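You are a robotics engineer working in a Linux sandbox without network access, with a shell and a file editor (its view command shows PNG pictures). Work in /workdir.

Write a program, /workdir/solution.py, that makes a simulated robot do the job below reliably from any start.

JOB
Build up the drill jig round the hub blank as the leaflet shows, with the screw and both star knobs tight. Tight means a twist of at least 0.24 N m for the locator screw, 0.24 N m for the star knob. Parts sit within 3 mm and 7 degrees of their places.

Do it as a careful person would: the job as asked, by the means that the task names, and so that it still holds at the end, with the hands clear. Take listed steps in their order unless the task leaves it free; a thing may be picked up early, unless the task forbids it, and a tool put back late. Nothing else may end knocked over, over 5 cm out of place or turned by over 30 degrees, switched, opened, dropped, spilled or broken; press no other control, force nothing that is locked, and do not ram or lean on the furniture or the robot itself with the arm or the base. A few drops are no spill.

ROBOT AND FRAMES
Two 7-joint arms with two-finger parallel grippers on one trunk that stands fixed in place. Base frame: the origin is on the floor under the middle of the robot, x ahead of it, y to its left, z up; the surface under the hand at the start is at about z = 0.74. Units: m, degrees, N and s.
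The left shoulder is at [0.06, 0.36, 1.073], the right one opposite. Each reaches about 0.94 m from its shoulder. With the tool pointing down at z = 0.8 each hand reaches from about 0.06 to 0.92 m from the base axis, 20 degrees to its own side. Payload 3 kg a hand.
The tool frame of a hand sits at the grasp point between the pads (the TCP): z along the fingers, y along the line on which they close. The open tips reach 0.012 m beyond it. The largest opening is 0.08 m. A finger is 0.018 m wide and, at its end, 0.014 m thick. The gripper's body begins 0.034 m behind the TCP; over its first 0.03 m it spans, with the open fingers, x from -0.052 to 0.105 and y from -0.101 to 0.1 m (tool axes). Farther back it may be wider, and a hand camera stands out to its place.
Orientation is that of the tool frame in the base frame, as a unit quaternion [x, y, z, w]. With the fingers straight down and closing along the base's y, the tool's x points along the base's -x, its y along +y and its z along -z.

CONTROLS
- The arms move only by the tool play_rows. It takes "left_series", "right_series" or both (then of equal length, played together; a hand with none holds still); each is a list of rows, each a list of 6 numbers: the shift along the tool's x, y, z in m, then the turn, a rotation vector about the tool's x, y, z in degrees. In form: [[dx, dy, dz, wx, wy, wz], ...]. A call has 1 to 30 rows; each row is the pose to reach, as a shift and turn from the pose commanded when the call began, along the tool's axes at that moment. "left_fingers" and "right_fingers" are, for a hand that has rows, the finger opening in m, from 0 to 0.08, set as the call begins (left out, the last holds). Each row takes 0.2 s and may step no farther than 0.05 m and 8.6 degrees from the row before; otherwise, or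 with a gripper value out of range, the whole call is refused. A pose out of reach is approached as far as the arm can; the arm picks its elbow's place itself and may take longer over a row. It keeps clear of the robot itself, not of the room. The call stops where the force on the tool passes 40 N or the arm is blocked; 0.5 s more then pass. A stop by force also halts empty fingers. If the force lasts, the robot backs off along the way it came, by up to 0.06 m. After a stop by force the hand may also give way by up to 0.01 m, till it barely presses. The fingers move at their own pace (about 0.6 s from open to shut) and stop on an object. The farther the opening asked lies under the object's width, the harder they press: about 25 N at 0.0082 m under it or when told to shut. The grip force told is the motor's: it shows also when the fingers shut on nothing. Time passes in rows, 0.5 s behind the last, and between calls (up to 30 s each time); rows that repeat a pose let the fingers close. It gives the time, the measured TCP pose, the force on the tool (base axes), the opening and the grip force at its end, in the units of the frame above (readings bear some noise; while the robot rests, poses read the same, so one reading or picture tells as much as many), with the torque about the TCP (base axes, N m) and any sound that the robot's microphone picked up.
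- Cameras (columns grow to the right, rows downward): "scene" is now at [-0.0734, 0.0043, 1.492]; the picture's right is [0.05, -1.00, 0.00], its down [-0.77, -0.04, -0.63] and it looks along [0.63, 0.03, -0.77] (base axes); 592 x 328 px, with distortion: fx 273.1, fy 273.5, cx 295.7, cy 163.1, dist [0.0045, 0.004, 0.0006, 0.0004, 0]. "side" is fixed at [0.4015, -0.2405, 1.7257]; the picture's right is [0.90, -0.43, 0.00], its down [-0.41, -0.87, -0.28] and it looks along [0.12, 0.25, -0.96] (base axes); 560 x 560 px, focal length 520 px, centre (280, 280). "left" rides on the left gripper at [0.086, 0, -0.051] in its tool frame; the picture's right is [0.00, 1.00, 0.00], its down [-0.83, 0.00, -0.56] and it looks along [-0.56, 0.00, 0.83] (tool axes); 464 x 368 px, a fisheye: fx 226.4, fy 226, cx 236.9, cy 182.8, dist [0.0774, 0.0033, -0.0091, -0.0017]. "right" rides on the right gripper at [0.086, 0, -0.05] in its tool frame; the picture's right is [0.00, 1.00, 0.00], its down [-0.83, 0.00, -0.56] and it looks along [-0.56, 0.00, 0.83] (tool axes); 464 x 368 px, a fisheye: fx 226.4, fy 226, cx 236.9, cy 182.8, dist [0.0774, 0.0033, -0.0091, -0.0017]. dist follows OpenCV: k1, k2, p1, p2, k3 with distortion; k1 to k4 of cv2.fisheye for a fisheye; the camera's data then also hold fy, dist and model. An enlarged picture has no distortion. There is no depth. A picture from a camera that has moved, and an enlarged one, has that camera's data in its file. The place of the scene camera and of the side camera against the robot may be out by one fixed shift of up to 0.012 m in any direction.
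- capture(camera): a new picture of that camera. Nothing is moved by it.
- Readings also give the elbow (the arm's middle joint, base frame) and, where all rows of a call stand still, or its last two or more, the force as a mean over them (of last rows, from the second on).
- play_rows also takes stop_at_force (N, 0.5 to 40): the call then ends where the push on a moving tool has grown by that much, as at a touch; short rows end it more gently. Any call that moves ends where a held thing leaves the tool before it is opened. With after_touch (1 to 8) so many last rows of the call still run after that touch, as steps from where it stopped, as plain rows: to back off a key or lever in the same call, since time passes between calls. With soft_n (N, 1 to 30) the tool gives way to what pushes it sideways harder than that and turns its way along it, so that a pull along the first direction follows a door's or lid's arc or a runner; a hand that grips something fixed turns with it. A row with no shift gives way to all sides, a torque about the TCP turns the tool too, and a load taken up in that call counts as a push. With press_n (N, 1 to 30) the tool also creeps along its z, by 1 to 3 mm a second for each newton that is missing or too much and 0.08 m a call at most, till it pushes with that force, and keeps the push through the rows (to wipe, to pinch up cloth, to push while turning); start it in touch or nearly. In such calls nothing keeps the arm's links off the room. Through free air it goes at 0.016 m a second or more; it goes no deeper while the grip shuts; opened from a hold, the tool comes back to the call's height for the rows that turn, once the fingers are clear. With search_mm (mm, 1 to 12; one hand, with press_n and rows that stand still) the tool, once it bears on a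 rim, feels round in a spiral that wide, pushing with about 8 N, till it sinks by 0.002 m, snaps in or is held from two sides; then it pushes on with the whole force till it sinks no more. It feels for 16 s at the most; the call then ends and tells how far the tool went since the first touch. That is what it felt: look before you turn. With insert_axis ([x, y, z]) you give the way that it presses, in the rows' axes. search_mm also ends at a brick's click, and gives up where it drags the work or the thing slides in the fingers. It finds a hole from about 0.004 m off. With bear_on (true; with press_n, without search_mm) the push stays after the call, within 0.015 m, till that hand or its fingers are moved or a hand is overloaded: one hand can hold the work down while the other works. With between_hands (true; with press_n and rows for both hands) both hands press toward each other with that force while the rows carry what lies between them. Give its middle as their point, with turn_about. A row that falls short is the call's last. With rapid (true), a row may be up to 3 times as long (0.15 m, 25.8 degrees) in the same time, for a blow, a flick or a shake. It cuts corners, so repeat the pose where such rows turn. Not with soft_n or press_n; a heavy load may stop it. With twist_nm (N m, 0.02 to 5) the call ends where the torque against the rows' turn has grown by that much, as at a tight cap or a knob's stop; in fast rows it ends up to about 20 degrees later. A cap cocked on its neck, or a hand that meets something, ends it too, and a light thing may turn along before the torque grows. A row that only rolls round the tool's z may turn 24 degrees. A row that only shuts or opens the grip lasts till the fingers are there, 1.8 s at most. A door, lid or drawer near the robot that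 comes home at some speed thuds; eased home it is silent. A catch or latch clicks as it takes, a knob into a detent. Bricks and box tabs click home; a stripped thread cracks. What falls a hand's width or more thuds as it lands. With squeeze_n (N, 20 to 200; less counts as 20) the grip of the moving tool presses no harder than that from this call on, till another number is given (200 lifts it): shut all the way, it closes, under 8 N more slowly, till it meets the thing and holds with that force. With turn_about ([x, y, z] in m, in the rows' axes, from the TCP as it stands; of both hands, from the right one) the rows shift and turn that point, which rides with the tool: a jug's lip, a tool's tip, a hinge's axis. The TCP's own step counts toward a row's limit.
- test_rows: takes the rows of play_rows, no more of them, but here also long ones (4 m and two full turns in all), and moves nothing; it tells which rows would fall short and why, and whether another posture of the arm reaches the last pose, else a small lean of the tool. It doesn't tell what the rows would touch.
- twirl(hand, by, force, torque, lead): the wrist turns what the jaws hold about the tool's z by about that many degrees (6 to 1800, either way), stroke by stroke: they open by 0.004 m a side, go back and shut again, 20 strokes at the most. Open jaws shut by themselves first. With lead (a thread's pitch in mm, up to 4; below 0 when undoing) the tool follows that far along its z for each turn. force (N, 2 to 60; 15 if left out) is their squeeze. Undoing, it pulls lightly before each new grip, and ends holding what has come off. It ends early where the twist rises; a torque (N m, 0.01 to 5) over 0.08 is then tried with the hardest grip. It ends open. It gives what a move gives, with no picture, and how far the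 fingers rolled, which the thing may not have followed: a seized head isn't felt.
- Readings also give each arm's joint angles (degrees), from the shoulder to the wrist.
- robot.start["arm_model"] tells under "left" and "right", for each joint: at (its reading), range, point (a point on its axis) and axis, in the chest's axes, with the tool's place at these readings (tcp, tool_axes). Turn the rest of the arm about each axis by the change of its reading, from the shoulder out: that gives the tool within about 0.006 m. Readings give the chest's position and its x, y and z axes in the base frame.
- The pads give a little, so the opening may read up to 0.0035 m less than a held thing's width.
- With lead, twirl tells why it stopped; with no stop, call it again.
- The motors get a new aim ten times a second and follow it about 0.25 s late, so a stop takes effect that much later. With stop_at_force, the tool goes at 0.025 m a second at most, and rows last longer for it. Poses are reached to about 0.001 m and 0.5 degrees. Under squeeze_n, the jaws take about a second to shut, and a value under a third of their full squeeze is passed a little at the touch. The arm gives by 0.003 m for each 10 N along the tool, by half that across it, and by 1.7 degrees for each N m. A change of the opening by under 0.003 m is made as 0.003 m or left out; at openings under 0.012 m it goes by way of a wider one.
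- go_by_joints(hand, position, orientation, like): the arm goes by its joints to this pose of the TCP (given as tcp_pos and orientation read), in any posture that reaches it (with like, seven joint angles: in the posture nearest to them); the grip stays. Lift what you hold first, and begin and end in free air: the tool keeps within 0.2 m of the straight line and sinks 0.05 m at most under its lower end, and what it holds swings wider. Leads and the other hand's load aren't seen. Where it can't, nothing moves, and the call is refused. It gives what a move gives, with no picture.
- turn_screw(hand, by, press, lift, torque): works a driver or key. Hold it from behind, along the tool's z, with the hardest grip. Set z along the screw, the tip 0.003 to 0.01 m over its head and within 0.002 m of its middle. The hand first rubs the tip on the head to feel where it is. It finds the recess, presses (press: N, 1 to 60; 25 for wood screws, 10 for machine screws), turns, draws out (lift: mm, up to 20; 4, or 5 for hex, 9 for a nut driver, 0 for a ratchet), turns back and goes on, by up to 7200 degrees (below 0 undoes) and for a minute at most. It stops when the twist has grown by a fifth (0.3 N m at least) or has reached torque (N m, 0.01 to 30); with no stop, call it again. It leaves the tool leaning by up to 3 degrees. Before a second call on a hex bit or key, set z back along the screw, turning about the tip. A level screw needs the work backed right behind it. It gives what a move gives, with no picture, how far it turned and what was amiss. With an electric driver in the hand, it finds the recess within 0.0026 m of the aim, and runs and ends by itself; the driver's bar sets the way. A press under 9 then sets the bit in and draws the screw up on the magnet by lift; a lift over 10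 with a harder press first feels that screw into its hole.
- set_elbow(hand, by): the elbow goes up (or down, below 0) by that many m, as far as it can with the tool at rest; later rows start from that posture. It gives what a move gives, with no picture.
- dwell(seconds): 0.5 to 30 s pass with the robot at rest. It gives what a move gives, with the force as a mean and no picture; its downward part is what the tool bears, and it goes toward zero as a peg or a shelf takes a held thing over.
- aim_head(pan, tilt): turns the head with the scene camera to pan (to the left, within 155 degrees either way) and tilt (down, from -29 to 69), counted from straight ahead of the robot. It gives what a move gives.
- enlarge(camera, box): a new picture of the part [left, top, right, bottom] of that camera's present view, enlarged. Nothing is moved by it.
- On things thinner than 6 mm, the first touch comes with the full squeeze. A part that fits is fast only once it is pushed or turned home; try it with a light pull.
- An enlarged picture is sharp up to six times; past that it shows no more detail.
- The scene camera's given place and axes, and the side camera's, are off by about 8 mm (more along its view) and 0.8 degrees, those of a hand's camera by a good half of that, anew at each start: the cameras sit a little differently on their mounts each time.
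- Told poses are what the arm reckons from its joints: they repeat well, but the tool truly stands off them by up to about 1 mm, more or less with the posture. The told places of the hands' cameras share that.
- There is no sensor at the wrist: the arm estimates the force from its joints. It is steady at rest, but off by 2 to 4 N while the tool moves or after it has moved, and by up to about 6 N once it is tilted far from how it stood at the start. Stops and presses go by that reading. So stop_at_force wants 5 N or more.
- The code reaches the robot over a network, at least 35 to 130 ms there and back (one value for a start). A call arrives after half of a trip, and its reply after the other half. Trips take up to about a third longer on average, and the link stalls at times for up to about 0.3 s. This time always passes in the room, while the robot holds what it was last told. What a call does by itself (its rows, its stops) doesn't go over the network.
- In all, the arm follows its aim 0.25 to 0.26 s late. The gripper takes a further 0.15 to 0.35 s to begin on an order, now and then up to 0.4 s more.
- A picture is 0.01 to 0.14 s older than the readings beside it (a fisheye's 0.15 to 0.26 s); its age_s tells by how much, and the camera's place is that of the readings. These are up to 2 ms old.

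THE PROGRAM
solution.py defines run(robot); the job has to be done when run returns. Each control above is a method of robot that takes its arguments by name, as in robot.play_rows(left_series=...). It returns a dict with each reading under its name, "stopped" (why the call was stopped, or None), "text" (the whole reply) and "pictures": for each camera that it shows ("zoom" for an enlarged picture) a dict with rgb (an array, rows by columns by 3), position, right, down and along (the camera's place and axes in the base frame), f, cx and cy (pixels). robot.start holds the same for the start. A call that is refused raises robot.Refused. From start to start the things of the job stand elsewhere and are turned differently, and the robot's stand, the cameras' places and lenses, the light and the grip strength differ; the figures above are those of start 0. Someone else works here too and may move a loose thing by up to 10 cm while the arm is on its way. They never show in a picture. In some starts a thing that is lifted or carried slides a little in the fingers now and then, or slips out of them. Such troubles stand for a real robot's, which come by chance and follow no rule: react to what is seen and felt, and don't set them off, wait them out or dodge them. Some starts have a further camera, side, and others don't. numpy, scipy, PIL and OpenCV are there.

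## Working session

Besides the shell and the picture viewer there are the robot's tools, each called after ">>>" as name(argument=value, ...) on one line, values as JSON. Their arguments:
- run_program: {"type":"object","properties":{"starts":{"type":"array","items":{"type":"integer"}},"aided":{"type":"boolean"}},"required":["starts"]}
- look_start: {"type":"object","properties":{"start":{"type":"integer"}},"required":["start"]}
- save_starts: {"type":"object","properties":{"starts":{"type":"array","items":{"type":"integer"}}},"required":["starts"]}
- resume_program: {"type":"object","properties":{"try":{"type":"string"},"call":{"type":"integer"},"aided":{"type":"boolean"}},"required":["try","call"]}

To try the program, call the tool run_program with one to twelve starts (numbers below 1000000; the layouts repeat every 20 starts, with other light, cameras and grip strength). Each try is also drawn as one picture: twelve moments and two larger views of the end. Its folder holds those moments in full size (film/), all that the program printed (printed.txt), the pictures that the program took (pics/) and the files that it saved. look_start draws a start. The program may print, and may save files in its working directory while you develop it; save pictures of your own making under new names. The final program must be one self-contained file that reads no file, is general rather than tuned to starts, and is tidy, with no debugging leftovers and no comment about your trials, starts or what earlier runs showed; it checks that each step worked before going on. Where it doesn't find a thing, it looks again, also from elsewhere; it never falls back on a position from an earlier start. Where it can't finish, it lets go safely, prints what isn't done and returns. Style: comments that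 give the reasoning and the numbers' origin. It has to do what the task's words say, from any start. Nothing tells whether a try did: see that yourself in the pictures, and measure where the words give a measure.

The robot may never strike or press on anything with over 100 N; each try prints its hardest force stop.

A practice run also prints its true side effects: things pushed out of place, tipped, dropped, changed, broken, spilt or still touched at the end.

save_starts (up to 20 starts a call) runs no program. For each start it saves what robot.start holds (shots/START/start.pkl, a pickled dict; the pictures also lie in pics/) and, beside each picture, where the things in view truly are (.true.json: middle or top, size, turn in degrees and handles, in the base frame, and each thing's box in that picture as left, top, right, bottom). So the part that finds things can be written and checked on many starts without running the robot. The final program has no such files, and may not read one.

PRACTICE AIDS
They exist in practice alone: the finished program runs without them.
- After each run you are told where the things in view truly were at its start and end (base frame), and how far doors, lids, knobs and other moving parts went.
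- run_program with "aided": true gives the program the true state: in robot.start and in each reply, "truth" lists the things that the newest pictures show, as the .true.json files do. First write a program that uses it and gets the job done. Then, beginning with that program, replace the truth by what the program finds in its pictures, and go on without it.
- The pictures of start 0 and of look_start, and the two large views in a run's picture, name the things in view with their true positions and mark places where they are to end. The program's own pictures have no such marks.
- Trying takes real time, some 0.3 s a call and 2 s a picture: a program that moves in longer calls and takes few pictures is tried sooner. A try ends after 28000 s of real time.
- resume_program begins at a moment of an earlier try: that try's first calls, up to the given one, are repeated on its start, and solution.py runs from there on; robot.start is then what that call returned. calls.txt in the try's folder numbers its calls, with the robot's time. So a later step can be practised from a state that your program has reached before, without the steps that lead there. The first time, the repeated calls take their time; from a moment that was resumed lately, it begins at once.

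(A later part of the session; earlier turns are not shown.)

```bash
cd /workdir; cat src/50_bench.py; sed -n 1,250p src/60_job.py
```

```text
# ---------------------------------------------------------------------------
# What is where on the bench
# ---------------------------------------------------------------------------

TRAY = 15 * MM  # the height of the wooden tray beside the jig
SIGHTED = 0.3  # the least likeness of a part in the wide views of a survey
# Ranges of warmth, greenness and lightness against the bench top (see View.colours).
PAINTS = {
    "bench": ((-0.1, -0.06, -1.2), (0.06, 0.06, 0.6)),
    "steel": ((0.09, -0.06, -0.25), (0.36, 0.07, 9)),
    "black": ((0.04, -0.1, -9), (0.36, 0.04, -0.2)),
    "blue": ((-9, -0.1, -9), (-0.18, 0.1, 9)),
    "brass": ((0.5, 0.15, -9), (9, 9, 9)),
    "red": ((0.5, -9, -9), (9, -0.18, 9)),
    "yellow": ((0.8, 0.3, -9), (9, 9, 9)),
    "green": ((-9, 0.12, -9), (0.5, 9, 9)),
    "wood": ((0.45, -0.1, -9), (1.4, 0.22, 9)),
}


def painted(colours, paint):
    low, high = PAINTS[paint]
    return ((colours > low) & (colours < high)).all(-1)


def blobs(views, paint, height, smallest, largest):
    """Places, at this height, of the patches of a paint whose width lies between the bounds."""
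    places = []
    for view in views:
        mask = cv2.morphologyEx(painted(view.colours, paint).astype(np.uint8), cv2.MORPH_OPEN, np.ones((3, 3)))
        _, _, stats, centres = cv2.connectedComponentsWithStats(mask)
        for stat, place in zip(stats[1:], view.on_level(centres[1:], height)):
            width = np.sqrt(stat[cv2.CC_STAT_AREA] * 4 / np.pi) * view.pixel_size(place)
            if smallest < width < largest and all(length(place - other) > smallest / 2 for other in places):
                places.append(place)
    return places


def paint_share(views, paint, points, own=None):
    """The share of the points that have this paint; up to half of them may be hidden without loss."""
    hits = [painted(sample(view.colours, view.project(points)), paint)[view.shows(points, own)] for view in views]
    return np.concatenate(hits).sum() / max(sum(map(len, hits)), len(points) * len(views) / 2)


class Thing:
    """A shape at the place where it was last seen or put."""

    def __init__(self, shape, pose):
        self.shape, self.pose = shape, pose

    def __iter__(self):
        return iter((self.shape, self.pose))

    @property
    def middle(self):
        return self.pose.out(UP * self.shape.height / 2)

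    @property
    def upright(self):
        return self.pose.tilt < 1

    def skin(self):
        return self.pose.out(self.shape.skin)

    def top(self):
        """The uppermost point of its skin in each 4 mm cell of the bench."""
        skin = self.skin()
        skin = skin[np.argsort(-skin[:, 2])]
        return skin[np.unique(np.round(skin[:, :2] / (4 * MM)), axis=0, return_index=True)[1]]

    def covers(self, points):
        """Which points lie in or under it."""
        return self.shape.hides(self.pose.into(points), self.pose.into(self.middle + UP))

    def clashes(self, other):
        """Whether a fifth of it lies in or under the other, which is right only for a part upright in a bore."""
        return (self.shape is other.shape or not self.upright) and other.covers(self.skin()).mean() > 0.2

    def gap_to(self, point):
        """How far the point is from it, seen from above."""
        return length((self.skin() - point)[:, :2]).min()


def in_stretch(places, base):
    """Whether places belong to this job's stretch of the bench, not to a neighbour's."""
    offsets = (places - base)[..., :2]
    return ((offsets > (-0.35, -0.48)) & (offsets < (0.27, 0.4))).all(-1)


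def nearest_views(views, points):
    """Up to four views of the points, all by one arm: the two arms disagree by up to 3 mm."""
    views = sorted((view for view in views if view.shows(points).all()), key=lambda view: view.pixel_size(points[0]))
    return max(([view for view in views[:5] if view.side == side][:4] for side in ("left", "right")), key=len)


def likeness(views, part):
    """How well a part matches the views, in its edges and in the paint of its top: shiny sides mirror the bench."""
    colour = min(paint_share(views, part.shape.paint, part.top(), part.shape) / 0.6, 1)
    return match(views, *part, 0.7 * MM) * colour * afloat(*part)


def still_there(views, part):
    seeing = nearest_views(views, part.middle[None])
    if not seeing:
        return False
    pose = locate(seeing, *part, 4 * MM, deviations(2 * MM, 2 * MM, 0.01, 2))[0]
    return likeness(seeing, Thing(part.shape, pose)) > SIGHTED


def sightings(views, shape, wanted):
    """Where the shape seems to stand upright, as (likeness, Thing)."""
    for floor, ground in ((TABLE, "bench"), (TABLE + 5 * MM, "wood")):  # in the tray's holes, or on card
        for place in blobs(views, shape.paint, floor + shape.heart[2], 0.8 * shape.radius, 4.5 * shape.radius):
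            pose = Pose(place - shape.heart)
            seeing = nearest_views(views, pose.out([UP * shape.height / 2, UP * shape.height]))
            # The leaflet's drawings look like parts, but they have no such floor round them.
            around = pose.out(ring(shape.radius + 8 * MM, 0)[0])
            if seeing and wanted(pose.pos) and paint_share(seeing, ground, around) > 0.15:
                pose = locate(seeing, shape, pose, 12 * MM, deviations(5 * MM, 2 * MM, 0.01, 10), shape.search_yaws)[0]
                yield likeness(seeing, Thing(shape, pose)), Thing(shape, pose)


def identify(views, missing, known, inside):
    """Finds those of the missing shapes that stand upright: the best sightings that no other thing explains."""
    def vacant(place):
        return inside(place) and all(thing.gap_to(place) > 6 * MM for thing in [*known, *found])

    found, missing = [], list(missing)
    for small in (False, True):  # large things go first, since their bores and knobs look like small parts
        options = [option for shape in dict.fromkeys(missing) if shape.small == small
                   for option in sightings(views, shape, vacant)]
        for score, thing in sorted(options, key=lambda option: -option[0]):
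            if score > SIGHTED and thing.shape in missing and vacant(thing.pose.pos):
                found.append(thing)
                missing.remove(thing.shape)
    return found


def likely_places(views, shape, bench, known):
    """Where a fallen thing's heart may be: close over the known things, where many views show its paint."""
    places = np.stack([bench.area.points(TABLE + height) for height in np.arange(4, 120, 4) * MM])
    votes = looks = 0
    for view in views:
        pixels = view.project(places)
        votes = votes + sample(painted(view.colours, shape.paint).astype(np.float32), pixels)[..., 0]
        looks = looks + view.inside(pixels)
    cells, relief = shape.radius / bench.area.cell, bench.relief(known)
    share = ndimage.gaussian_filter(votes / np.maximum(looks, 2), (0, cells / 2.5, cells / 2.5))
    ceiling = ndimage.maximum_filter(relief * bench.own, int(2 * cells)) + max(shape.heart[2] + 6 * MM, shape.radius)
    share *= bench.own & (relief - 6 * MM < places[..., 2]) & (places[..., 2] < ceiling)
    # By itself a thing makes a peak in the share; on something of its own paint it makes none.
    places = places[(share > 0.6) | (share > 0.3) & (share > 0.85 * ndimage.maximum_filter(share, int(cells) + 2))]
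    for thing in known:
        if thing.shape.small:
            places = places[~thing.covers(places - 8 * MM * UP)]
    return places


def guesses(views, shape, bench, known, hint):
    """Poses of a thing that may lie anyhow: good matches from the hint outwards, then the best of the rest."""
    places, doubtful = likely_places(views, shape, bench, known), []
    while len(places):
        nearest = places[length((places - hint)[:, :2]).argmin()]
        near = length((places - nearest)[:, :2]) < 30 * MM + shape.radius
        clump, places = places[near][::max(int(shape.radius / (12 * MM)), 1)], places[~near]
        seeing = nearest_views(views, clump.mean(0, keepdims=True))
        if len(seeing) > 1:
            parts = (Thing(shape, pose) for pose in tumble(seeing, shape, clump, max(shape.radius / 16, 2 * MM)))
            score, part = max(((likeness(seeing, part) * bench.credit(part, known), part) for part in parts),
                              key=lambda fit: fit[0])
            if score > 0.5:
                yield part
            elif score > 0.2:
                doubtful.append((score, part))
    yield from (part for _, part in sorted(doubtful, key=lambda fit: -fit[0]))


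def reconcile(views, shape, pose, tilt):
    """Refines a pose while each camera may stand up to 2 mm beside its told place; as (likeness, Thing)."""
    for slack in (1.2 * MM, 0.8 * MM, 0.6 * MM):
        shifts = [steps(2 * MM, 0.25 * MM)[:, None] * view.pose.axes[:, 0] for view in views]
        moved = [view.moved(-way[agreement([view], shape, pose, way, slack).argmax()])
                 for view, way in zip(views, shifts)]
        pose = refine(moved, shape, pose, deviations(2 * MM, 2 * MM, tilt, 4), slack)
    return likeness(moved, Thing(shape, pose)), Thing(shape, pose)


def close_fit(views, guess, floor):
    """How a guessed thing really lies, from close views of it, as (likeness, Thing)."""
    shape, poses = guess.shape, [guess.pose]
    step = 2 * MM if shape.small else 4 * MM
    around = grid(*[steps(8 * MM, step)] * 3)
    for view in views:  # each by itself, since they disagree a little
        across = grid(*[steps(8 * MM, step / 2)] * 2, [0]) @ view.pose.axes.T
        poses += itertools.islice(tumble([view], shape, guess.pose.out(shape.heart) + across, step / 2), 3)
    poses = [search(views, shape, [pose], around, 2 * MM) for pose in poses]
    score, part = max((reconcile(views, shape, pose, 6) for pose in poses), key=lambda fit: fit[0])
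    if part.pose.tilt < 15:  # a small tilt is more often the fit's error than a fact
        upright = reconcile(views, shape, part.pose.turned(turn_vector(swing(part.pose.axis, UP)), shape.heart), 0.01)
        part = upright[1] if upright[0] > score - 0.08 else part
    part.pose = part.pose.raised(max(floor - part.skin()[:, 2].min(), 0))
    return score, part


class Bench:
    """A map of the bare bench top, and of the room that the things left unnamed may take up."""

    def __init__(self, views, middle, things):
        def share(test):
            return sum(test(colours) & seen for colours, seen in maps) / np.maximum(sum(seen for _, seen in maps), 1)

        self.area = area = Area(middle - [0.45, 0.55, 0], middle + [0.3, 0.5, 0], 4 * MM)
        maps = [view.from_above(view.colours, area, TABLE) for view in views]
        # Taller things hide the bench beside them in most views, so a third of the votes is enough.
        bare = share(lambda colours: painted(colours, "bench")) > 0.3
        beside = np.broadcast_to(bare.mean(0) < 0.1, area.shape)  # beyond the bench's side edge
        floor = ~np.maximum.accumulate(bare.mean(1, keepdims=True) > 0.4)  # before its front edge
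        wood = ndimage.binary_opening(share(lambda colours: painted(colours, "wood")) > 0.5, np.ones((3, 3))) & ~beside
        if beside.any():  # the next bench is known by the colour that it has just beyond the seam
            strip = beside & (ndimage.distance_transform_edt(beside) * area.cell < 60 * MM)
            tint = np.median(np.vstack([colours[seen & strip] for colours, seen in maps]), 0)
            bare |= beside & (share(lambda colours: (abs(colours - tint) < (0.15, 0.06, 0.5)).all(-1)) > 0.3)
        named = self.footprints(thing for thing in things if thing.shape is not KEY) & ~wood
        taken = ndimage.binary_opening(~(bare | floor | named), np.ones((4, 4)))
        # The tallest block is 40 mm high. What reaches farther than 60 mm from the bare bench
        # belongs to a neighbour's job, or is a leaflet that leans back by 21 degrees or more.
        remote = ndimage.distance_transform_edt(taken) * area.cell > 60 * MM
        heights = np.where(beside | remote & ~wood, 0.15, np.where(wood, TRAY, 41 * MM)) * taken
        labels = ndimage.label(ndimage.binary_opening(taken & ~wood & ~beside, np.ones((3, 3))))[0]
        leaflets = np.isin(labels, labels[remote]) & (labels > 0)
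        ramps = np.cumsum(leaflets, 0) * area.cell / np.tan(np.radians(21))
        heights[leaflets] = np.minimum(ramps[leaflets], 0.27)
        self.own = in_stretch(area.points(TABLE), middle) & ~floor & ~leaflets & ~(taken & beside)
        self.bare = ~taken & ~floor & ~beside
        self.heights, self.tops = heights, area.points(TABLE + heights)[heights > 0]

    def bears(self, place):
        return self.own[self.area.cells(place)]

    def relief(self, things):
        """The level of what is uppermost in each cell."""
        levels = TABLE + self.heights
        for skin in (thing.skin() for thing in things):
            np.maximum.at(levels, self.area.cells(skin), skin[:, 2])
        return levels

    def footprints(self, things):
        covered = np.zeros(self.area.shape, bool)
        for thing in things:
            covered[self.area.cells(thing.skin())] = True
        return ndimage.binary_dilation(covered, np.ones((5, 5)))

    def credit(self, part, known):
        """What a part's likeness is worth: nothing inside a known thing, and more where the bench was bare."""
        if any(map(part.clashes, known)):
            return 0
        return 1 + 0.7 * (self.bare & ~self.footprints(known))[self.area.cells(part.skin())].mean()

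    def free_spots(self, things, wanted):
        """Among the wanted places, those with the most bare bench round them."""
        room = ndimage.distance_transform_edt(self.bare & ~self.footprints(things))[::5, ::5]
        places = self.area.points(TABLE)[::5, ::5]
        room = np.minimum(room * wanted(places) * self.area.cell, 0.1)
        places = places[room >= 0.8 * room.max()]
        return places[::-(-len(places) // 10)]  # ten at most

    def rule_out(self, place):
        self.bare &= length((self.area.points(TABLE) - place)[..., :2]) > 30 * MM

# ---------------------------------------------------------------------------
# The leaflet's steps, and the ways to take hold of a part
# ---------------------------------------------------------------------------

TRAVEL = TABLE + 0.245  # at this TCP height the hand's body passes over the 0.27 high leaflet
PAD = grid([-9, 9], [0], [-7, 12]) * MM  # the corners of a finger's pad in the tool frame
DOUBTFUL, CERTAIN = 0.4, 0.52  # likenesses of a part in close views
TIGHT = 0.45  # N m: the 0.24 asked for, plus the 0.2 by which the wrist's torque reading may be off


class Step(Thing):
    """A part in its seat, which is given in the frame of the jig's base or of the key's block.

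    `host` is the step whose part guides it in, `entry` how far over its seat it first meets
    that part, and `thread` how far over its seat it has to be turned from, by `lead` mm a turn.
    """

    def __init__(self, shape, place=(0, 0), height=0, host=None, entry=0, thread=0, lead=0):
        self.shape, self.seat, self.host = shape, Pose([*place[:2], height * MM]), host
        self.entry, self.thread, self.lead = entry * MM, thread * MM, lead
        self.ground, self.frame = host.ground if host else self, None
        self.yaws, self.handicaps = shape.seat_yaws, 0

    @property
    def pose(self):
        return self.ground.frame @ self.seat

    @pose.setter
    def pose(self, seen):
        self.ground.frame = Pose(seen.pos, spin(seen.yaw)) @ self.seat.inverse()

    def has_caught(self, part):
        """Whether a part stands on this step's thread."""
        offset = part.pose.pos - self.pose.pos
        in_line = part.shape is self.shape and part.upright and length(offset[:2]) < 10 * MM
        return self.lead and in_line and -5 * MM < offset[2] < self.thread + 2 * MM


def leaflet_steps():
    """The steps in the leaflet's order; the heights (mm) were measured by touch."""
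    base, middle = Step(BASE), (0, 0)
    locator = Step(LOCATOR, middle, 17, base, entry=3)
    plate = Step(PLATE, middle, 62, base, entry=24.4)
    return [base, locator,
            Step(SCREW, middle, 8.7, locator, entry=35.3, thread=6.3, lead=1.25),
            *(Step(BUTTON, hole, 11, base, entry=9) for hole in BASE.holes),
            Step(HUB, middle, 29.5, base, entry=14.5),
            *(Step(SLEEVE, stud, 20, base, entry=66.4) for stud in BASE.studs),
            plate,
            *(Step(KNOB, stud, 74, plate, entry=12.4, thread=11, lead=1.5) for stud in BASE.studs),
            *(Step(LARGE_BUSH, hole, 62, plate, entry=12) for hole in PLATE.large_holes),
            *(Step(SMALL_BUSH, hole, 62, plate, entry=12) for hole in PLATE.small_holes)]


class Grip(NamedTuple):
    """A way to take a part."""
    tool: Pose  # in the part's frame
    width: float  # of the part between the pads
    opening: float  # of the fingers on their way to it
    handicap: float  # in the units of Job.cost


def grasps(shape, pitch=0):
    """The usual grips, from the part's top. Pitched, the hand stays higher by what its tips' corners dip."""
    angle = np.radians(pitch)
    place = UP * (shape.grip + (12 * np.cos(angle) + 9 * abs(np.sin(angle)) - 12) * MM)
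    return [Grip(Pose(place, hand_axes(yaw) @ turn([0, pitch, 0])), shape.width, shape.opening, abs(pitch) / 10)
            for yaw in shape.grip_yaws]


def pinch(shape, tool):
    """The grip on what lies between the pads at this pose, or None if it would not be firm."""
    local = tool.into(shape.skin)
    beyond = (abs(local[:, ::2] - PAD.mean(0)[::2]) - np.ptp(PAD, axis=0)[::2] / 2).max(1)
    near = local[beyond < 1.5 * MM, 1]  # by so much the part may lie otherwise than seen
    if not len(near):
        return None
    touches = [local[(beyond < 0) & (abs(local[:, 1] - side) < 0.5 * MM)] for side in (near.min(), near.max())]
    contact = min(np.ptp(touch, axis=0).max() if len(touch) else 0 for touch in touches)
    tool, width = tool.moved(tool.axes[:, 1] * (near.min() + near.max()) / 2), np.ptp(near)
    if contact < 2.5 * MM or width > 0.068 or clearance(tool, width, shape.skin) < 0.3 * MM:
        return None
    return Grip(tool, width, width + 10 * MM, max(8 - contact / MM, 0) / 3)


def pinches(part):
    """The grips on a fallen part's side or ends, with the closing line within 33 degrees of level."""
    shape, up = part.shape, part.pose.axes[2]
    closings = [way for way in (*(level(1, yaw) for yaw in shape.pinch_yaws(up)), UP, -UP) if abs(way @ up) < 0.55]
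    for closing, pitch in itertools.product(closings, Shape.pitches):
        ahead = unit(closing * (closing @ up) - up)
        axes = np.column_stack([np.cross(closing, ahead), closing, ahead]) @ turn([0, pitch, 0])
        # On a thin part the hand stays back, by 9 mm at most, so that its tips clear the bench.
        for spot, back in itertools.product(shape.pinch_spots, np.arange(0, 10, 3) * MM):
            tool = Pose(spot - back * axes[:, 2], axes)
            grip = not by_top(tool) and pinch(shape, tool)
            if grip:
                slant = abs(pitch) / 10 + 4 * abs(closing @ up)
                yield grip._replace(handicap=grip.handicap + slant + back / 0.004 + length(spot - shape.heart) / 0.04)


def by_top(hold):
    """Whether a part is held from its top, so that the hand can stand it upright."""
    return hold.tilt > 148


def ready(hold):
    """Whether a part is held straight from its top, as fitting it needs."""
    return hold.tilt > 174


def passable(shape, hold):
    """Whether the other hand can take a part by its top, with its tips 3 mm short of these pads."""
    top_is_free = hold.tilt < 96 and hold.axis[0] < 0.1 and abs(hold.axis[1]) < 0.1  # of the body and the camera
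    return top_is_free and hold.into(PAD)[:, 2].max() < shape.grip - 15 * MM


def clearance(tool, opening, points):
    """The least gap between the points and the hand on its way along its axis to this pose."""
    local = tool.into(points)
    local = local[(local[:, 2] < 11.5 * MM) & (length(local[:, :2]) < 0.13), None]
    low, high = hand_boxes(opening).transpose(1, 0, 2)
    gaps = np.maximum(low - local, local - high)
    gaps[..., 2] = local[..., 2] - high[:, 2]
    return gaps.max(2).min(initial=1.0)


def blind(tool, points):
    """Whether points stand between the TCP and the hand's camera, 86 mm beside and 51 mm behind it."""
    x, y, z = tool.into(points).T
    return ((abs(y) < 10 * MM) & (0 < x) & (x < 86 * MM) & (z < 5 * MM - 0.6 * x)).any()


def backed_off(tool, distance):
    """Back along the tool's axis, but straight up where it leans only to right a held part."""
    return tool.moved(distance * (UP if tool.tilt > 174 else -tool.axis))


def overhead(tool, height=TRAVEL):
    """The pose at travelling height from which the hand comes straight to this one."""
    return backed_off(tool, max(height - tool.pos[2], 0) / max(-tool.axis[2], 0.5))


# ---------------------------------------------------------------------------
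# The job
# ---------------------------------------------------------------------------

class Job:
    def __init__(self, robot):
        self.robot = robot
        self.arms = [Arm(robot, "left"), Arm(robot, "right")]
        self.steps = leaflet_steps()
        self.base, self.done = self.steps[0], self.steps[:1]  # the base is there from the start
        self.rack = Step(KEY, host=Step(BLOCK), entry=32.5)
        self.rack.yaws, self.rack.handicaps = (0, 180), (0, 1000)  # if the hand can, the key goes back as it stood
        self.bench = None
        self.loose = []  # the key and the parts that are not yet built in
        self.lost = None  # a part that has to be sought, where it was last known to be
        self.surveys = 0
        self.headroom = 0  # how much higher than the map asks things are carried
        self.bumps = []  # poses of the tool at which something went wrong
        self.tasks = [("find the jig's base", self.find_jig), ("find the parts", self.find_parts),
                      ("make room round the jig", self.make_room)]
        for step in self.steps[1:]:
            self.tasks.append((f"fit the {step.shape.name}", self.fit, step))
            if step.shape is SCREW:
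                self.tasks += [("tighten the locator screw", self.tighten, step), ("put the key back", self.return_key)]

    @property
    def floor(self):
        """The bench top's height as measured."""
        return self.base.pose.pos[2]

    def missing(self):
        """The shapes of the things that are neither built in nor known to lie on the bench."""
        shapes = [KEY] + [step.shape for step in self.steps if step not in self.done]
        for part in self.loose:
            shapes.remove(part.shape)
        return shapes

    def next_step(self, shape):
        """The step that needs a thing of this shape next; the key is needed at the base."""
        return next((step for step in self.steps[len(self.done):] if step.shape is shape), self.base)

    # -- Moving about -------------------------------------------------------

    def other(self, arm):
        return self.arms[arm is self.arms[0]]

    def park(self, arm):
        if not arm.parked:
            arm.move(overhead(arm.aim), arm.parking)
            arm.lift_elbow()

    def travel(self, arm, goal, fingers=None):
        """Up, across and down to the goal, with the other arm out of the way."""
        self.park(self.other(arm))
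        arm.move(overhead(arm.aim), overhead(goal), goal, rest=1, fingers=fingers)
        arm.lift_elbow()

    def passing_height(self, arm, tool):
        """The least height at which the hand and its load pass everything at this place by 12 mm."""
        load = Thing(arm.held.shape, tool @ arm.held.pose)
        skin, points = load.skin(), self.obstacles(self.done + self.loose, tool.pos)
        span = length((skin - load.middle)[:, :2]).max() + 16 * MM
        below = points[length((points - load.middle)[:, :2]) < span, 2].max(initial=TABLE + 5 * MM)
        tool = tool.raised(max(below - skin[:, 2].min(), TABLE - lowest(tool, arm.opening)) + 12 * MM)
        while tool.pos[2] < TRAVEL and clearance(tool, arm.opening, points) < 12 * MM:
            tool = tool.raised(8 * MM)
        return min(tool.pos[2] + self.headroom, max(tool.pos[2], TRAVEL))

    def carry(self, arm, goal):
        """Travels slowly and as low as things allow: what slips out from high up may bounce off the bench."""
        self.park(self.other(arm))
        start = arm.aim.at_height(max(arm.aim.pos[2], self.passing_height(arm, arm.aim)))
        tools = [start, *arm.path(start, goal, 20 * MM)]
        heights = np.array([self.passing_height(arm, tool) for tool in tools])
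        heights[-1] = max(heights[-1], goal.pos[2])
        rows = np.arange(len(tools))
        heights = (heights - 25 * MM * abs(rows[:, None] - rows)).max(1)  # it climbs 25 mm a row at most
        tools = [tool.at_height(height) for tool, height in zip(tools, heights)]
        stopped = arm.go(tools[0], tools[1:], goal, stride=20 * MM, rest=1)
        if stopped:
            self.headroom += 40 * MM * arm.holds()  # unless the load is gone, it has met something unmapped
            raise Trouble(f"the {arm.side} arm was stopped: {stopped}")
        arm.lift_elbow()

    def obstacles(self, things, place):
        points = np.vstack([self.bench.tops, *(thing.skin() for thing in things)])
        return points[length((points - place)[:, :2]) < 0.22]

    def cost(self, arm, tool, opening, points):
        """How awkward a pose is; one unit counts like a millimetre less room for the hand."""
        wrist = abs(arm.coordinates(tool)[6] - arm.middle_yaw(tool.pos))
        spare = min(arm.spare_reach(tool), arm.spare_reach(overhead(tool)))
        if wrist > 150 or spare < 10 * MM or tool.tilt < 130 or lowest(tool, opening) < self.floor + MM:
            return np.inf
        tight = max(10 - clearance(tool, opening, points) / MM, 0)
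        if tight > 10 and clearance(backed_off(tool, 70 * MM), opening, points) < 0:
            return np.inf  # up to there the hand moves fast, and not by feel
        bumps = sum(tool.matches(bump, 30 * MM, 35) for bump in self.bumps)
        reach = max(3 - spare / 0.03, 0) + max(arm.cramped(tool.pos), arm.cramped(overhead(tool).pos)) / 0.015
        return tight + max(tight - 6, 0) + wrist / 60 + reach + 15 * bumps

    # -- Looking round ------------------------------------------------------

    def find_jig(self):
        """Finds the base by its green recess, then calibrates both hand cameras on it."""
        arm = self.arms[0]
        for lookout in ((0.55, 0.03), (0.55, -0.12), (0.55, 0.2), (0.68, 0.03), (0.45, 0.03)):
```

```bash
cd /workdir; sed -n 250,700p src/60_job.py
```

```text
        for lookout in ((0.55, 0.03), (0.55, -0.12), (0.55, 0.2), (0.68, 0.03), (0.45, 0.03)):
            self.travel(arm, Pose([*lookout, 1.05], DOWN))
            views = [arm.overview()]
            fits = [locate(views, BASE, Pose([*place[:2], TABLE]), 9 * MM, deviations(5 * MM, 8 * MM, 0.3, 4),
                           steps(90, 4) + half_turn)
                    for place in blobs(views, "green", TABLE + 18 * MM, 10 * MM, 35 * MM) for half_turn in (0, 180)]
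            pose, fit = max(fits, key=lambda option: option[1], default=(None, 0))
            if fit > 0.45:
                self.base.pose = pose
                if all(self.calibrate(each) for each in self.arms[::-1]):
                    return
        raise Trouble("the jig's base was not found")

    def calibrate(self, arm):
        """Views the base from six sides, which tells how the camera really sits on the hand."""
        base, views, fits = self.base.pose, [], []
        for yaw, back, height, lean in ((20, 0.04, 0.15, 0), (-60, 0.04, 0.15, 0), (-150, 0.04, 0.15, 0),
                                        (-90, 0, 0.17, -20), (-90, 0.02, 0.17, 22), (-30, 0, 0.22, 0)):
            axes = hand_axes(arm.sign * yaw)
            goal = arm.within_reach(Pose(base.pos + UP * height - back * axes[:, 0], axes @ turn([0, lean, 0])))
            if views:
                arm.move(goal, rest=1)
            else:
                self.travel(arm, goal)
            views.append(arm.look(base.pos + UP * 0.03, 0.22))
            fits.append(locate(views[-1:], BASE, base, 20 * MM, deviations(10 * MM, 8 * MM, 0.5, 3))[0])
        mount, base, error = fit_mount(views, fits, base)
        if error < 0.7 * MM:
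            arm.mount, self.base.pose = mount, base
        return error < 0.7 * MM

    def survey(self):
        """Pictures the whole bench, each time from other places."""
        middle = self.base.pose.pos + level(0.03, 137 * self.surveys) * (self.surveys > 0)
        self.surveys += 1
        views = []
        for arm in sorted(self.arms, key=lambda arm: abs(arm.aim.pos[1])):
            near, far = (0.02, 0.21) if arm.sign > 0 else (-0.14, -0.33)
            for ahead, left in ((0.05, near), (0.05, far), (-0.09, far), (-0.09, near), (-0.23, near), (-0.23, far)):
                self.travel(arm, arm.within_reach(overhead(Pose(middle + [ahead, left, 0], DOWN))), fingers=0.08)
                views.append(arm.overview())
                views[-1].blockers = self.done[1:]
        return views

    def find_parts(self):
        base = self.base.pose.pos
        for _ in range(3):
            views = self.survey()
            self.loose += identify(views, self.missing(), self.done + self.loose, lambda place: in_stretch(place, base))
            if not self.missing():
                break
        self.bench = Bench(views, base, self.done + self.loose)

    def examine(self, guess):
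        """Views a guessed part from four sides; gives (likeness, Thing) for what is really there."""
        shape, heart = guess.shape, guess.pose.out(guess.shape.heart)
        arm, views = min(self.arms, key=lambda arm: length(arm.shoulder - heart)), []
        for yaw in (50, 0, -55, -110):
            axes = hand_axes(arm.sign * yaw)
            self.travel(arm, arm.within_reach(overhead(Pose(heart + 0.06 * axes[:, 0], axes))), fingers=0.08)
            views.append(arm.look(heart, 2 * length(shape.skin - shape.heart).max() + 40 * MM))
            views[-1].blockers = self.done + self.loose
        return close_fit(views, guess, self.floor)

    def seek(self, views, lost):
        """Examines the places where the survey suggests a lost part; gives it, or None."""
        shape, known = lost.shape, self.done + self.loose
        seat = self.next_step(shape)
        in_seat = [Thing(*seat)] if seat.shape is shape and seat.gap_to(lost.middle) < 40 * MM else []
        fallen = guesses(views, shape, self.bench, known, lost.middle)
        hints = itertools.chain(identify(views, [shape], known, self.bench.bears), in_seat, fallen)
        best, found = DOUBTFUL, None
        for guess in itertools.islice((guess for guess in hints if self.bench.credit(guess, known)), 7):
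            fit, part = self.examine(guess)
            score = fit * self.bench.credit(part, known)
            if score > best:
                best, found = score, part
                if fit > CERTAIN:
                    break
        return found

    def find_lost(self):
        """Surveys the bench anew, for the lost part and for whatever else is no longer where it was."""
        views, shape = self.survey(), self.lost.shape
        self.loose = [part for part in self.loose if still_there(views, part)]
        while shape in self.missing() and (part := self.seek(views, self.lost)):
            self.loose.append(part)
        others = [other for other in self.missing() if other is not shape]
        self.loose += identify(views, others, self.done + self.loose, self.bench.bears)
        if not any(part.shape is shape for part in self.loose):
            raise Trouble(f"the {shape.name} is not found")
        self.lost = None

    def see_host(self, views, host, reach):
        """Brings the jig's or the block's pose up to date from the part that the next one goes into."""
        # Tightening can turn the base on the bench; the round locator shows nothing of that.
        yaws = (0,) if host.shape is LOCATOR else steps(1.5 * reach / MM, 1.5)
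        pose, fit = locate(views, host.shape, host.pose, reach, deviations(3 * MM, 2 * MM, 0.2, 1), yaws)
        if fit > 0.45:
            host.pose = pose
        return fit > 0.45

    def find_again(self, arm, ground):
        """Seeks the base or the block from higher up, as far round as someone may have pushed it."""
        arm.move(overhead(arm.aim), rest=1)
        pose, fit = locate([arm.look(ground.middle, 0.4)], ground.shape, ground.pose, 0.11,
                           deviations(5 * MM, MM, 0.01, 5), steps(45, 5))
        if fit > 0.35:
            ground.pose = pose

    # -- Picking up and setting down ----------------------------------------

    def can_fit(self, arm, shape):
        """Whether the arm reaches the place where the next thing of this shape is needed."""
        return arm.spare_reach(overhead(Pose(self.next_step(shape).pose.pos, DOWN))) > 15 * MM

    def best_grip(self, part, built):
        """The least awkward way to take a part, as (cost, arm, grip)."""
        shape, options = part.shape, []
        grips = [grip for pitch in shape.pitches for grip in grasps(shape, pitch)]
        if not part.upright and shape.most_tilt >= 90:  # the hub and the plate cannot be handed over
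            grips += pinches(part)
        for arm in self.arms:
            in_reach = self.can_fit(arm, shape)
            for grip in grips:
                # Unless it can be fitted or handed over like this, it has to be set down and taken again.
                hold = grip.tool.inverse()
                detour = 0 if ready(hold) and in_reach or passable(shape, hold) else 4 if by_top(hold) else 10
                options.append((grip.handicap + detour, arm, grip))
        points = self.obstacles([thing for thing in built + self.loose if thing is not part], part.pose.pos)
        best = np.inf, None, None
        for handicap, arm, grip in sorted(options, key=lambda option: option[0]):
            if handicap < best[0]:
                tool = part.pose @ grip.tool
                cost = handicap + self.cost(arm, tool, grip.opening, points)
                if cost < best[0]:
                    best = min(best, (cost + 2 * blind(tool, points), arm, grip), key=lambda option: option[0])
        return best

    def close_in(self, arm, part, grip, in_air=False):
        """From 70 mm away, brings the fingers round the part by sight, and shuts them."""
        shape, views = part.shape, []
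        rise, tilt = (0.1 * MM, 0.01) if part.upright else (2 * MM, 1)
        span = max(2 * shape.radius, shape.height * (not part.upright))
        for gap, reach in ((70 * MM, 9 * MM), (25 * MM, 3 * MM), (0, 2 * MM)):
            goal = backed_off(part.pose @ grip.tool, gap)
            if views and arm.go(goal, stride=5 * MM, rest=1, stop_at_force=10) and arm.gap_to(goal) > 2 * MM:
                raise Trouble(f"the hand met something on its way to the {shape.name}")
            view = arm.look(part.middle, span + 26 * MM + 2 * reach)
            yaws = steps(12, 4) if part.upright and not views and len(shape.search_yaws) > 1 else (0,)
            pose, fit = locate([view], shape, part.pose, reach, deviations(5 * MM, rise, tilt, 5), yaws,
                               part.pose.axes if in_air else np.eye(3))
            if fit > 0.25:
                views.append(view)
                part.pose = refine(views, shape, pose, deviations(3 * MM, 3 * MM, tilt, 3)) if len(views) > 1 else pose
            elif gap:  # in the last look a neighbour may hide it
                raise Trouble(f"the {shape.name} is not where it was")
        if arm.gap_to(part.pose @ grip.tool) > 0.7 * MM:
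            arm.go(part.pose @ grip.tool, stride=MM, rest=1, stop_at_force=10)
        arm.seize(part, grip)

    def take(self, parts):
        """Shuts the fingers on the easiest of the parts, or on one that has fallen on the jig; gives the arm."""
        def on_jig(part):
            return part.middle[2] > self.floor + BASE.height and self.base.gap_to(part.middle) < 10 * MM

        options = [(*self.best_grip(part, self.done), part) for part in parts]
        cost, arm, grip, part = min(options, key=lambda option: option[0] - 50 * on_jig(option[3]))
        self.loose.remove(part)
        self.lost = part
        if cost == np.inf:
            raise Trouble(f"the hands cannot get at the {part.shape.name}")
        self.bumps.append(part.pose @ grip.tool)  # like its being lost, this holds until it is in the hand
        self.travel(arm, backed_off(part.pose @ grip.tool, 70 * MM), fingers=grip.opening)
        self.close_in(arm, part, grip)
        self.bumps.pop()
        self.lost = None
        if part.shape is KEY and self.rack.ground.frame is None:
            self.rack.pose = part.pose
        return arm

    def pick(self, parts):
        arm = self.take(parts)
        arm.move(arm.aim.raised(self.rack.entry + 5 * MM if arm.held.shape is KEY else 12 * MM), stride=6 * MM)
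        return arm

    def release(self, arm):
        arm.let_go()
        arm.move(backed_off(arm.aim, 45 * MM), rest=1)

    def best_pose(self, arm, poses, handicaps=0):
        """Of poses for the held thing at one place, the index of the one that is least awkward for the hand."""
        points = self.obstacles(self.done + self.loose, poses[0].pos)
        costs = [self.cost(arm, arm.tool_for(pose), arm.ajar, points) for pose in poses]
        if min(costs) == np.inf:
            raise Trouble(f"the {arm.side} arm cannot bring the {arm.held.shape.name} to its place")
        return int(np.argmin(np.add(costs, handicaps)))

    def set_down(self, arm):
        """Sets the held part down on a free spot: upright if the grip allows, else as it hangs in the hand."""
        def wanted(places):
            near = (length((places - arm.shoulder)[..., :2]) < 0.72) & (arm.cramped(places) == 0)
            return near & (places[..., 0] < self.base.pose.pos[0] + 0.03)

        shape, hold = arm.held
        spot = min(self.bench.free_spots(self.done + self.loose, wanted),
                   key=lambda spot: self.best_grip(Thing(shape, Pose(spot)), self.steps)[0])
        axes = np.eye(3) if by_top(hold) else DOWN @ hold.axes
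        pose = Pose(spot - axes @ UP * shape.height / 2, axes)
        bottom = min(pose.out(shape.skin)[:, 2].min(), lowest(arm.tool_for(pose), arm.ajar) - 2 * MM)
        poses = [pose.raised(self.floor - bottom).spun(yaw, UP * shape.height / 2) for yaw in range(0, 360, 30)]
        retaking = 0 if by_top(hold) else [min(self.best_grip(Thing(shape, pose), self.done)[0], 50) for pose in poses]
        part = Thing(shape, poses[self.best_pose(arm, poses, retaking)])
        self.carry(arm, arm.tool_for(part.pose).raised(25 * MM))
        arm.see_held()
        goal = arm.tool_for(part.pose)
        arm.move(goal.raised(6 * MM), stride=8 * MM, stop_at_force=20)
        arm.go(goal.raised(-8 * MM), stride=1.5 * MM, stop_at_force=7)
        arm.check_hold()
        if arm.pose.pos[2] > goal.pos[2] + 5 * MM:
            self.bench.rule_out(spot)
            raise Trouble(f"there is no room to set the {shape.name} down")
        self.lost = part
        self.release(arm)
        if not part.upright:  # it may have tipped or rolled
            fit, part = self.examine(part)
            if fit < DOUBTFUL:
                raise Trouble(f"the {shape.name} has not stayed where it was put")
        self.loose.append(part)
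        self.lost = None

    def hand_over(self, giver):
        """Rights a fallen part: both hands lean towards each other, and the free one takes it by its top."""
        (shape, hold), taker = giver.held, self.other(giver)
        lean = turn([0, (hold.tilt - 180) / 2, 0])
        self.carry(giver, Pose([0.45, 0, TRAVEL], hand_axes(-90 * giver.sign) @ lean))
        giver.check_hold()
        part = Thing(shape, giver.pose @ hold)
        grip = min(grasps(shape), key=lambda grip: abs(taker.coordinates(part.pose @ grip.tool)[6] + 80 * taker.sign))
        taker.move(*(backed_off(part.pose @ grip.tool, gap) for gap in (0.2, 70 * MM)), rest=1, fingers=grip.opening)
        giver.trusted = False  # if this fails, the part is laid down and taken anew
        self.close_in(taker, part, grip, in_air=True)
        self.release(giver)

    def put_away(self, arm):
        if arm.held.shape is KEY and by_top(arm.held.pose):
            self.insert(arm, self.rack)
            self.loose.append(Thing(KEY, self.rack.pose))
            self.release(arm)
        else:
            self.set_down(arm)

    def fetch(self, shape):
        """Ends with a thing of this shape held straight from its top; gives the arm."""
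        for _ in range(8):
            arm = next((arm for arm in self.arms if arm.held), None)
            parts = [part for part in self.loose if part.shape is shape]
            if arm is None and not parts:
                self.lost = Thing(shape, self.base.pose)
                raise Trouble(f"no {shape.name} has been seen")
            if arm is None:
                self.pick(parts)
            elif arm.held.shape is shape and arm.trusted and ready(arm.held.pose) and self.can_fit(arm, shape):
                return arm
            elif arm.held.shape is shape and arm.trusted and passable(*arm.held):
                self.hand_over(arm)
            else:
                self.put_away(arm)
        raise Trouble(f"the {shape.name} could not be taken by its top")

    def make_room(self):
        """Moves into the open those parts that the growing jig would shut in."""
        for arm in self.arms:
            if arm.held:
                self.set_down(arm)
        for part in [part for part in self.loose if part.shape.small]:
            last = max(k for k, step in enumerate(self.steps) if step.shape is part.shape)
            if self.best_grip(part, self.steps[:last])[0] > max(self.best_grip(part, self.done)[0] + 3, 7):
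                self.set_down(self.pick([part]))

    # -- Fitting the parts --------------------------------------------------

    def line_up(self, arm, step):
        """Brings the held thing over the step's seat by sight; gives the tool's pose for it there."""
        shape, views = arm.held.shape, []
        yaw = step.yaws[self.best_pose(arm, [step.pose.spun(yaw) for yaw in step.yaws], step.handicaps)]
        for gap, around, reach in ((32 * MM, 150 * MM, 6 * MM), (14 * MM, 50 * MM, 2 * MM)):
            goal = arm.tool_for(step.pose.spun(yaw)).raised(step.entry + gap)
            if views:
                arm.move(goal, stride=20 * MM, rest=1)
            else:
                self.carry(arm, goal)
            arm.see_held()
            views.append(arm.look(step.pose.out(UP * (step.entry + gap / 3)), 2 * shape.radius + around))
            views[-1].blockers = self.done + [Thing(shape, arm.pose @ arm.held.pose)]
            if not self.see_host(views, step.host, reach):
                self.bumps.append(arm.tool_for(step.pose.spun(yaw)))
                self.find_again(arm, step.ground)
                raise Trouble(f"the {step.host.shape.name} is not where it was")
        return arm.tool_for(step.pose.spun(yaw))

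    def lower(self, arm, goal, entry):
        """Feels the held thing down to the goal from `entry` over it; gives how far it stays short."""
        arm.move(goal.raised(entry + 3 * MM), stride=2 * MM, rest=1)
        arm.settle(goal.raised(entry + 2 * MM))
        arm.go(goal.raised(-4 * MM), stride=1.5 * MM, stop_at_force=8)
        for _ in range(2):
            arm.check_hold()
            offset = arm.pose.pos - goal.pos
            # Farther aside than it feels round, a search has dragged the jig along: then the thing is in.
            if offset[2] < min(2 * MM, 0.4 * entry) or length(offset[:2]) > 5 * MM:
                break
            arm.search()
        return arm.pose.pos[2] - goal.pos[2]

    def insert(self, arm, step):
        """Sets the held thing into its seat or onto its thread; gives the tool's pose for it when home."""
        goal = self.line_up(arm, step)
        if step.lead and not ready(arm.held.pose):
            raise Trouble(f"the {step.shape.name} has turned in the fingers")
        # After a touch the hand gives way, so a seated part reads up to 3 mm short.
        if self.lower(arm, goal.raised(step.thread), step.entry - step.thread) > 3.2 * MM:
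            self.bumps.append(goal)
            arm.trusted = False
            arm.move(arm.aim.at_height(goal.pos[2] + step.entry + 10 * MM), stride=3 * MM)
            raise Trouble(f"the {step.shape.name} does not go into its place")
        return goal

    def screw_down(self, arm, step, goal):
        """Turns the part between the fingers down its thread; they end open."""
        torque = TIGHT if step.shape is KNOB else 0.12  # the screw is tightened with the key
        arm.held = None
        left = arm.pose.pos[2] - goal.pos[2] - 1.5 * MM
        for _ in range(6):
            reply = arm.work(self.robot.twirl, by=1800, force=20, torque=torque, lead=step.lead)
            if "torque asked for" in (reply["stopped"] or ""):
                return
            # The hand lags behind the thread, so it is brought down to where the part must be by now.
            left = max(left - reply["fingers rolled"] / 360 * step.lead * MM, 0)
            arm.go(arm.aim.at_height(goal.pos[2] + left), stride=1.5 * MM, stop_at_force=8)
        raise Trouble(f"the {step.shape.name} does not get tight")

    def seated(self, arm, step, reach):
        """Whether the part is seen in its seat, with the jig within `reach` of where it was."""
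        shape = step.shape
        views = [arm.look(step.middle, 2 * shape.radius + 64 * MM + 2 * reach)]
        views[0].blockers = self.done + [step]
        self.see_host(views, step.host, reach)
        poses = [step.pose.spun(yaw) for yaw in (shape.search_yaws if shape is KNOB else (0,))]
        fits = []
        # One view hardly tells a shift along its ray, so a place over the seat has to match clearly better.
        for rise, handicap in ((0, 0), (step.entry + 3 * MM, 0.08)):
            pose = search(views, shape, poses, (steps(rise / 2, 0.5 * MM) + rise / 2)[:, None] * UP, 0.7 * MM)
            pose = refine(views, shape, pose, deviations(0.5 * MM, 0.5 * MM, 0.01, 5))
            fits.append((match(views, shape, pose) - handicap, pose))
        fit, pose = max(fits, key=lambda option: option[0])
        return fit > 0.4 and length(pose.pos - step.pose.pos) < 2.5 * MM

    def fit(self, step):
        """Puts a part in. One that trouble has left on its thread is not pulled at, but turned on."""
        caught = [part for part in self.loose if step.has_caught(part)]
        if caught:
            arm = self.take(caught)
            goal = arm.aim.raised(step.pose.pos[2] - (arm.pose @ arm.held.pose).pos[2])
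        else:
            arm = self.fetch(step.shape)
            goal = self.insert(arm, step)
        self.lost = Thing(*step)  # until it is seen in its seat
        if step.lead:
            self.screw_down(arm, step, goal)
        self.release(arm)
        if not self.seated(arm, step, 3 * MM):
            self.travel(arm, Pose(arm.aim.raised(40 * MM).pos, hand_axes(arm.middle_yaw(goal.pos) + 45 * arm.sign)))
            if not self.seated(arm, step, 9 * MM):
                self.bumps.append(goal)
                raise Trouble(f"the {step.shape.name} is not seen in its seat")
        self.done.append(step)
        self.lost = None

    def tighten(self, screw):
        """Tightens the locator screw with the key."""
        head = Step(KEY, height=(screw.seat.pos[2] + SCREW.height - TIP.low) / MM, host=screw.host,
                    entry=18)  # from that much higher the black tip is seen beside the black head
        arm = self.fetch(KEY)
        goal = self.line_up(arm, head)
        arm.move(goal.raised(7 * MM), stride=8 * MM)
        arm.settle(goal.raised(4 * MM))
        report = arm.work(self.robot.turn_screw, by=1080, press=10, lift=5, torque=TIGHT)["stopped"]
        slack = arm.aim
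        # The proof is a slow further turn, which has to meet clearly more than the twist asked for.
        stopped = arm.go([slack.spun(-angle) for angle in range(1, 16)], twist_nm=0.33)
        arm.move(slack, rest=1)  # drawn out under twist, the key would drag the jig along
        arm.move(slack.raised(15 * MM), stride=3 * MM)
        if "torque grew" not in (stopped or ""):
            self.bumps.append(slack)
            raise Trouble(f"the key has not tightened the screw: {report}")

    def return_key(self):
        holding = [arm for arm in self.arms if arm.held and by_top(arm.held.pose)]
        self.put_away(holding[0] if holding else self.fetch(KEY))

    # -- Keeping going ------------------------------------------------------

    def recover(self):
        """After trouble the hands draw back and go up, with whatever they still hold."""
        for arm in self.arms:
            if arm.held and not arm.holds():
                arm.held, self.lost = None, Thing(arm.held.shape, arm.pose @ arm.held.pose)
            if not arm.parked and arm.aim.pos[2] < TRAVEL + 25 * MM:
                arm.go(backed_off(arm.aim, 25 * MM), stride=5 * MM)
                if not arm.held:
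                    arm.go(overhead(arm.aim))

    def attempt(self, action, *arguments):
        """Tries an action up to eight times; tells whether it worked."""
        for _ in range(8):
            try:
                if self.lost:
                    self.find_lost()
                action(*arguments)
                return True
            except (Trouble, self.robot.Refused) as trouble:
                print(f"Setback: {trouble}.")
                self.recover()
        self.lost = None
        return False

    def leave(self, arm, put):
        """Leaves the hand empty and clear of the work."""
        if arm.held:
            put(arm)
        self.park(arm)

    def build(self):
        """Works through the tasks as far as they succeed; gives the words for those left undone."""
        undone, stuck = [], False
        for words, action, *arguments in self.tasks:
            if stuck or not self.attempt(action, *arguments):
                undone.append(words)
                stuck = stuck or action not in (self.make_room, self.return_key)  # nothing builds on these
        for arm in sorted(self.arms, key=lambda arm: arm.held is None):
            if not any(self.attempt(self.leave, arm, put) for put in (self.put_away, self.set_down)):
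                undone.append(f"empty and withdraw the {arm.side} hand")
        return undone


def run(robot):
    undone = Job(robot).build()
    print("Not done: " + "; ".join(undone) + "." if undone else "The jig is built.")
```

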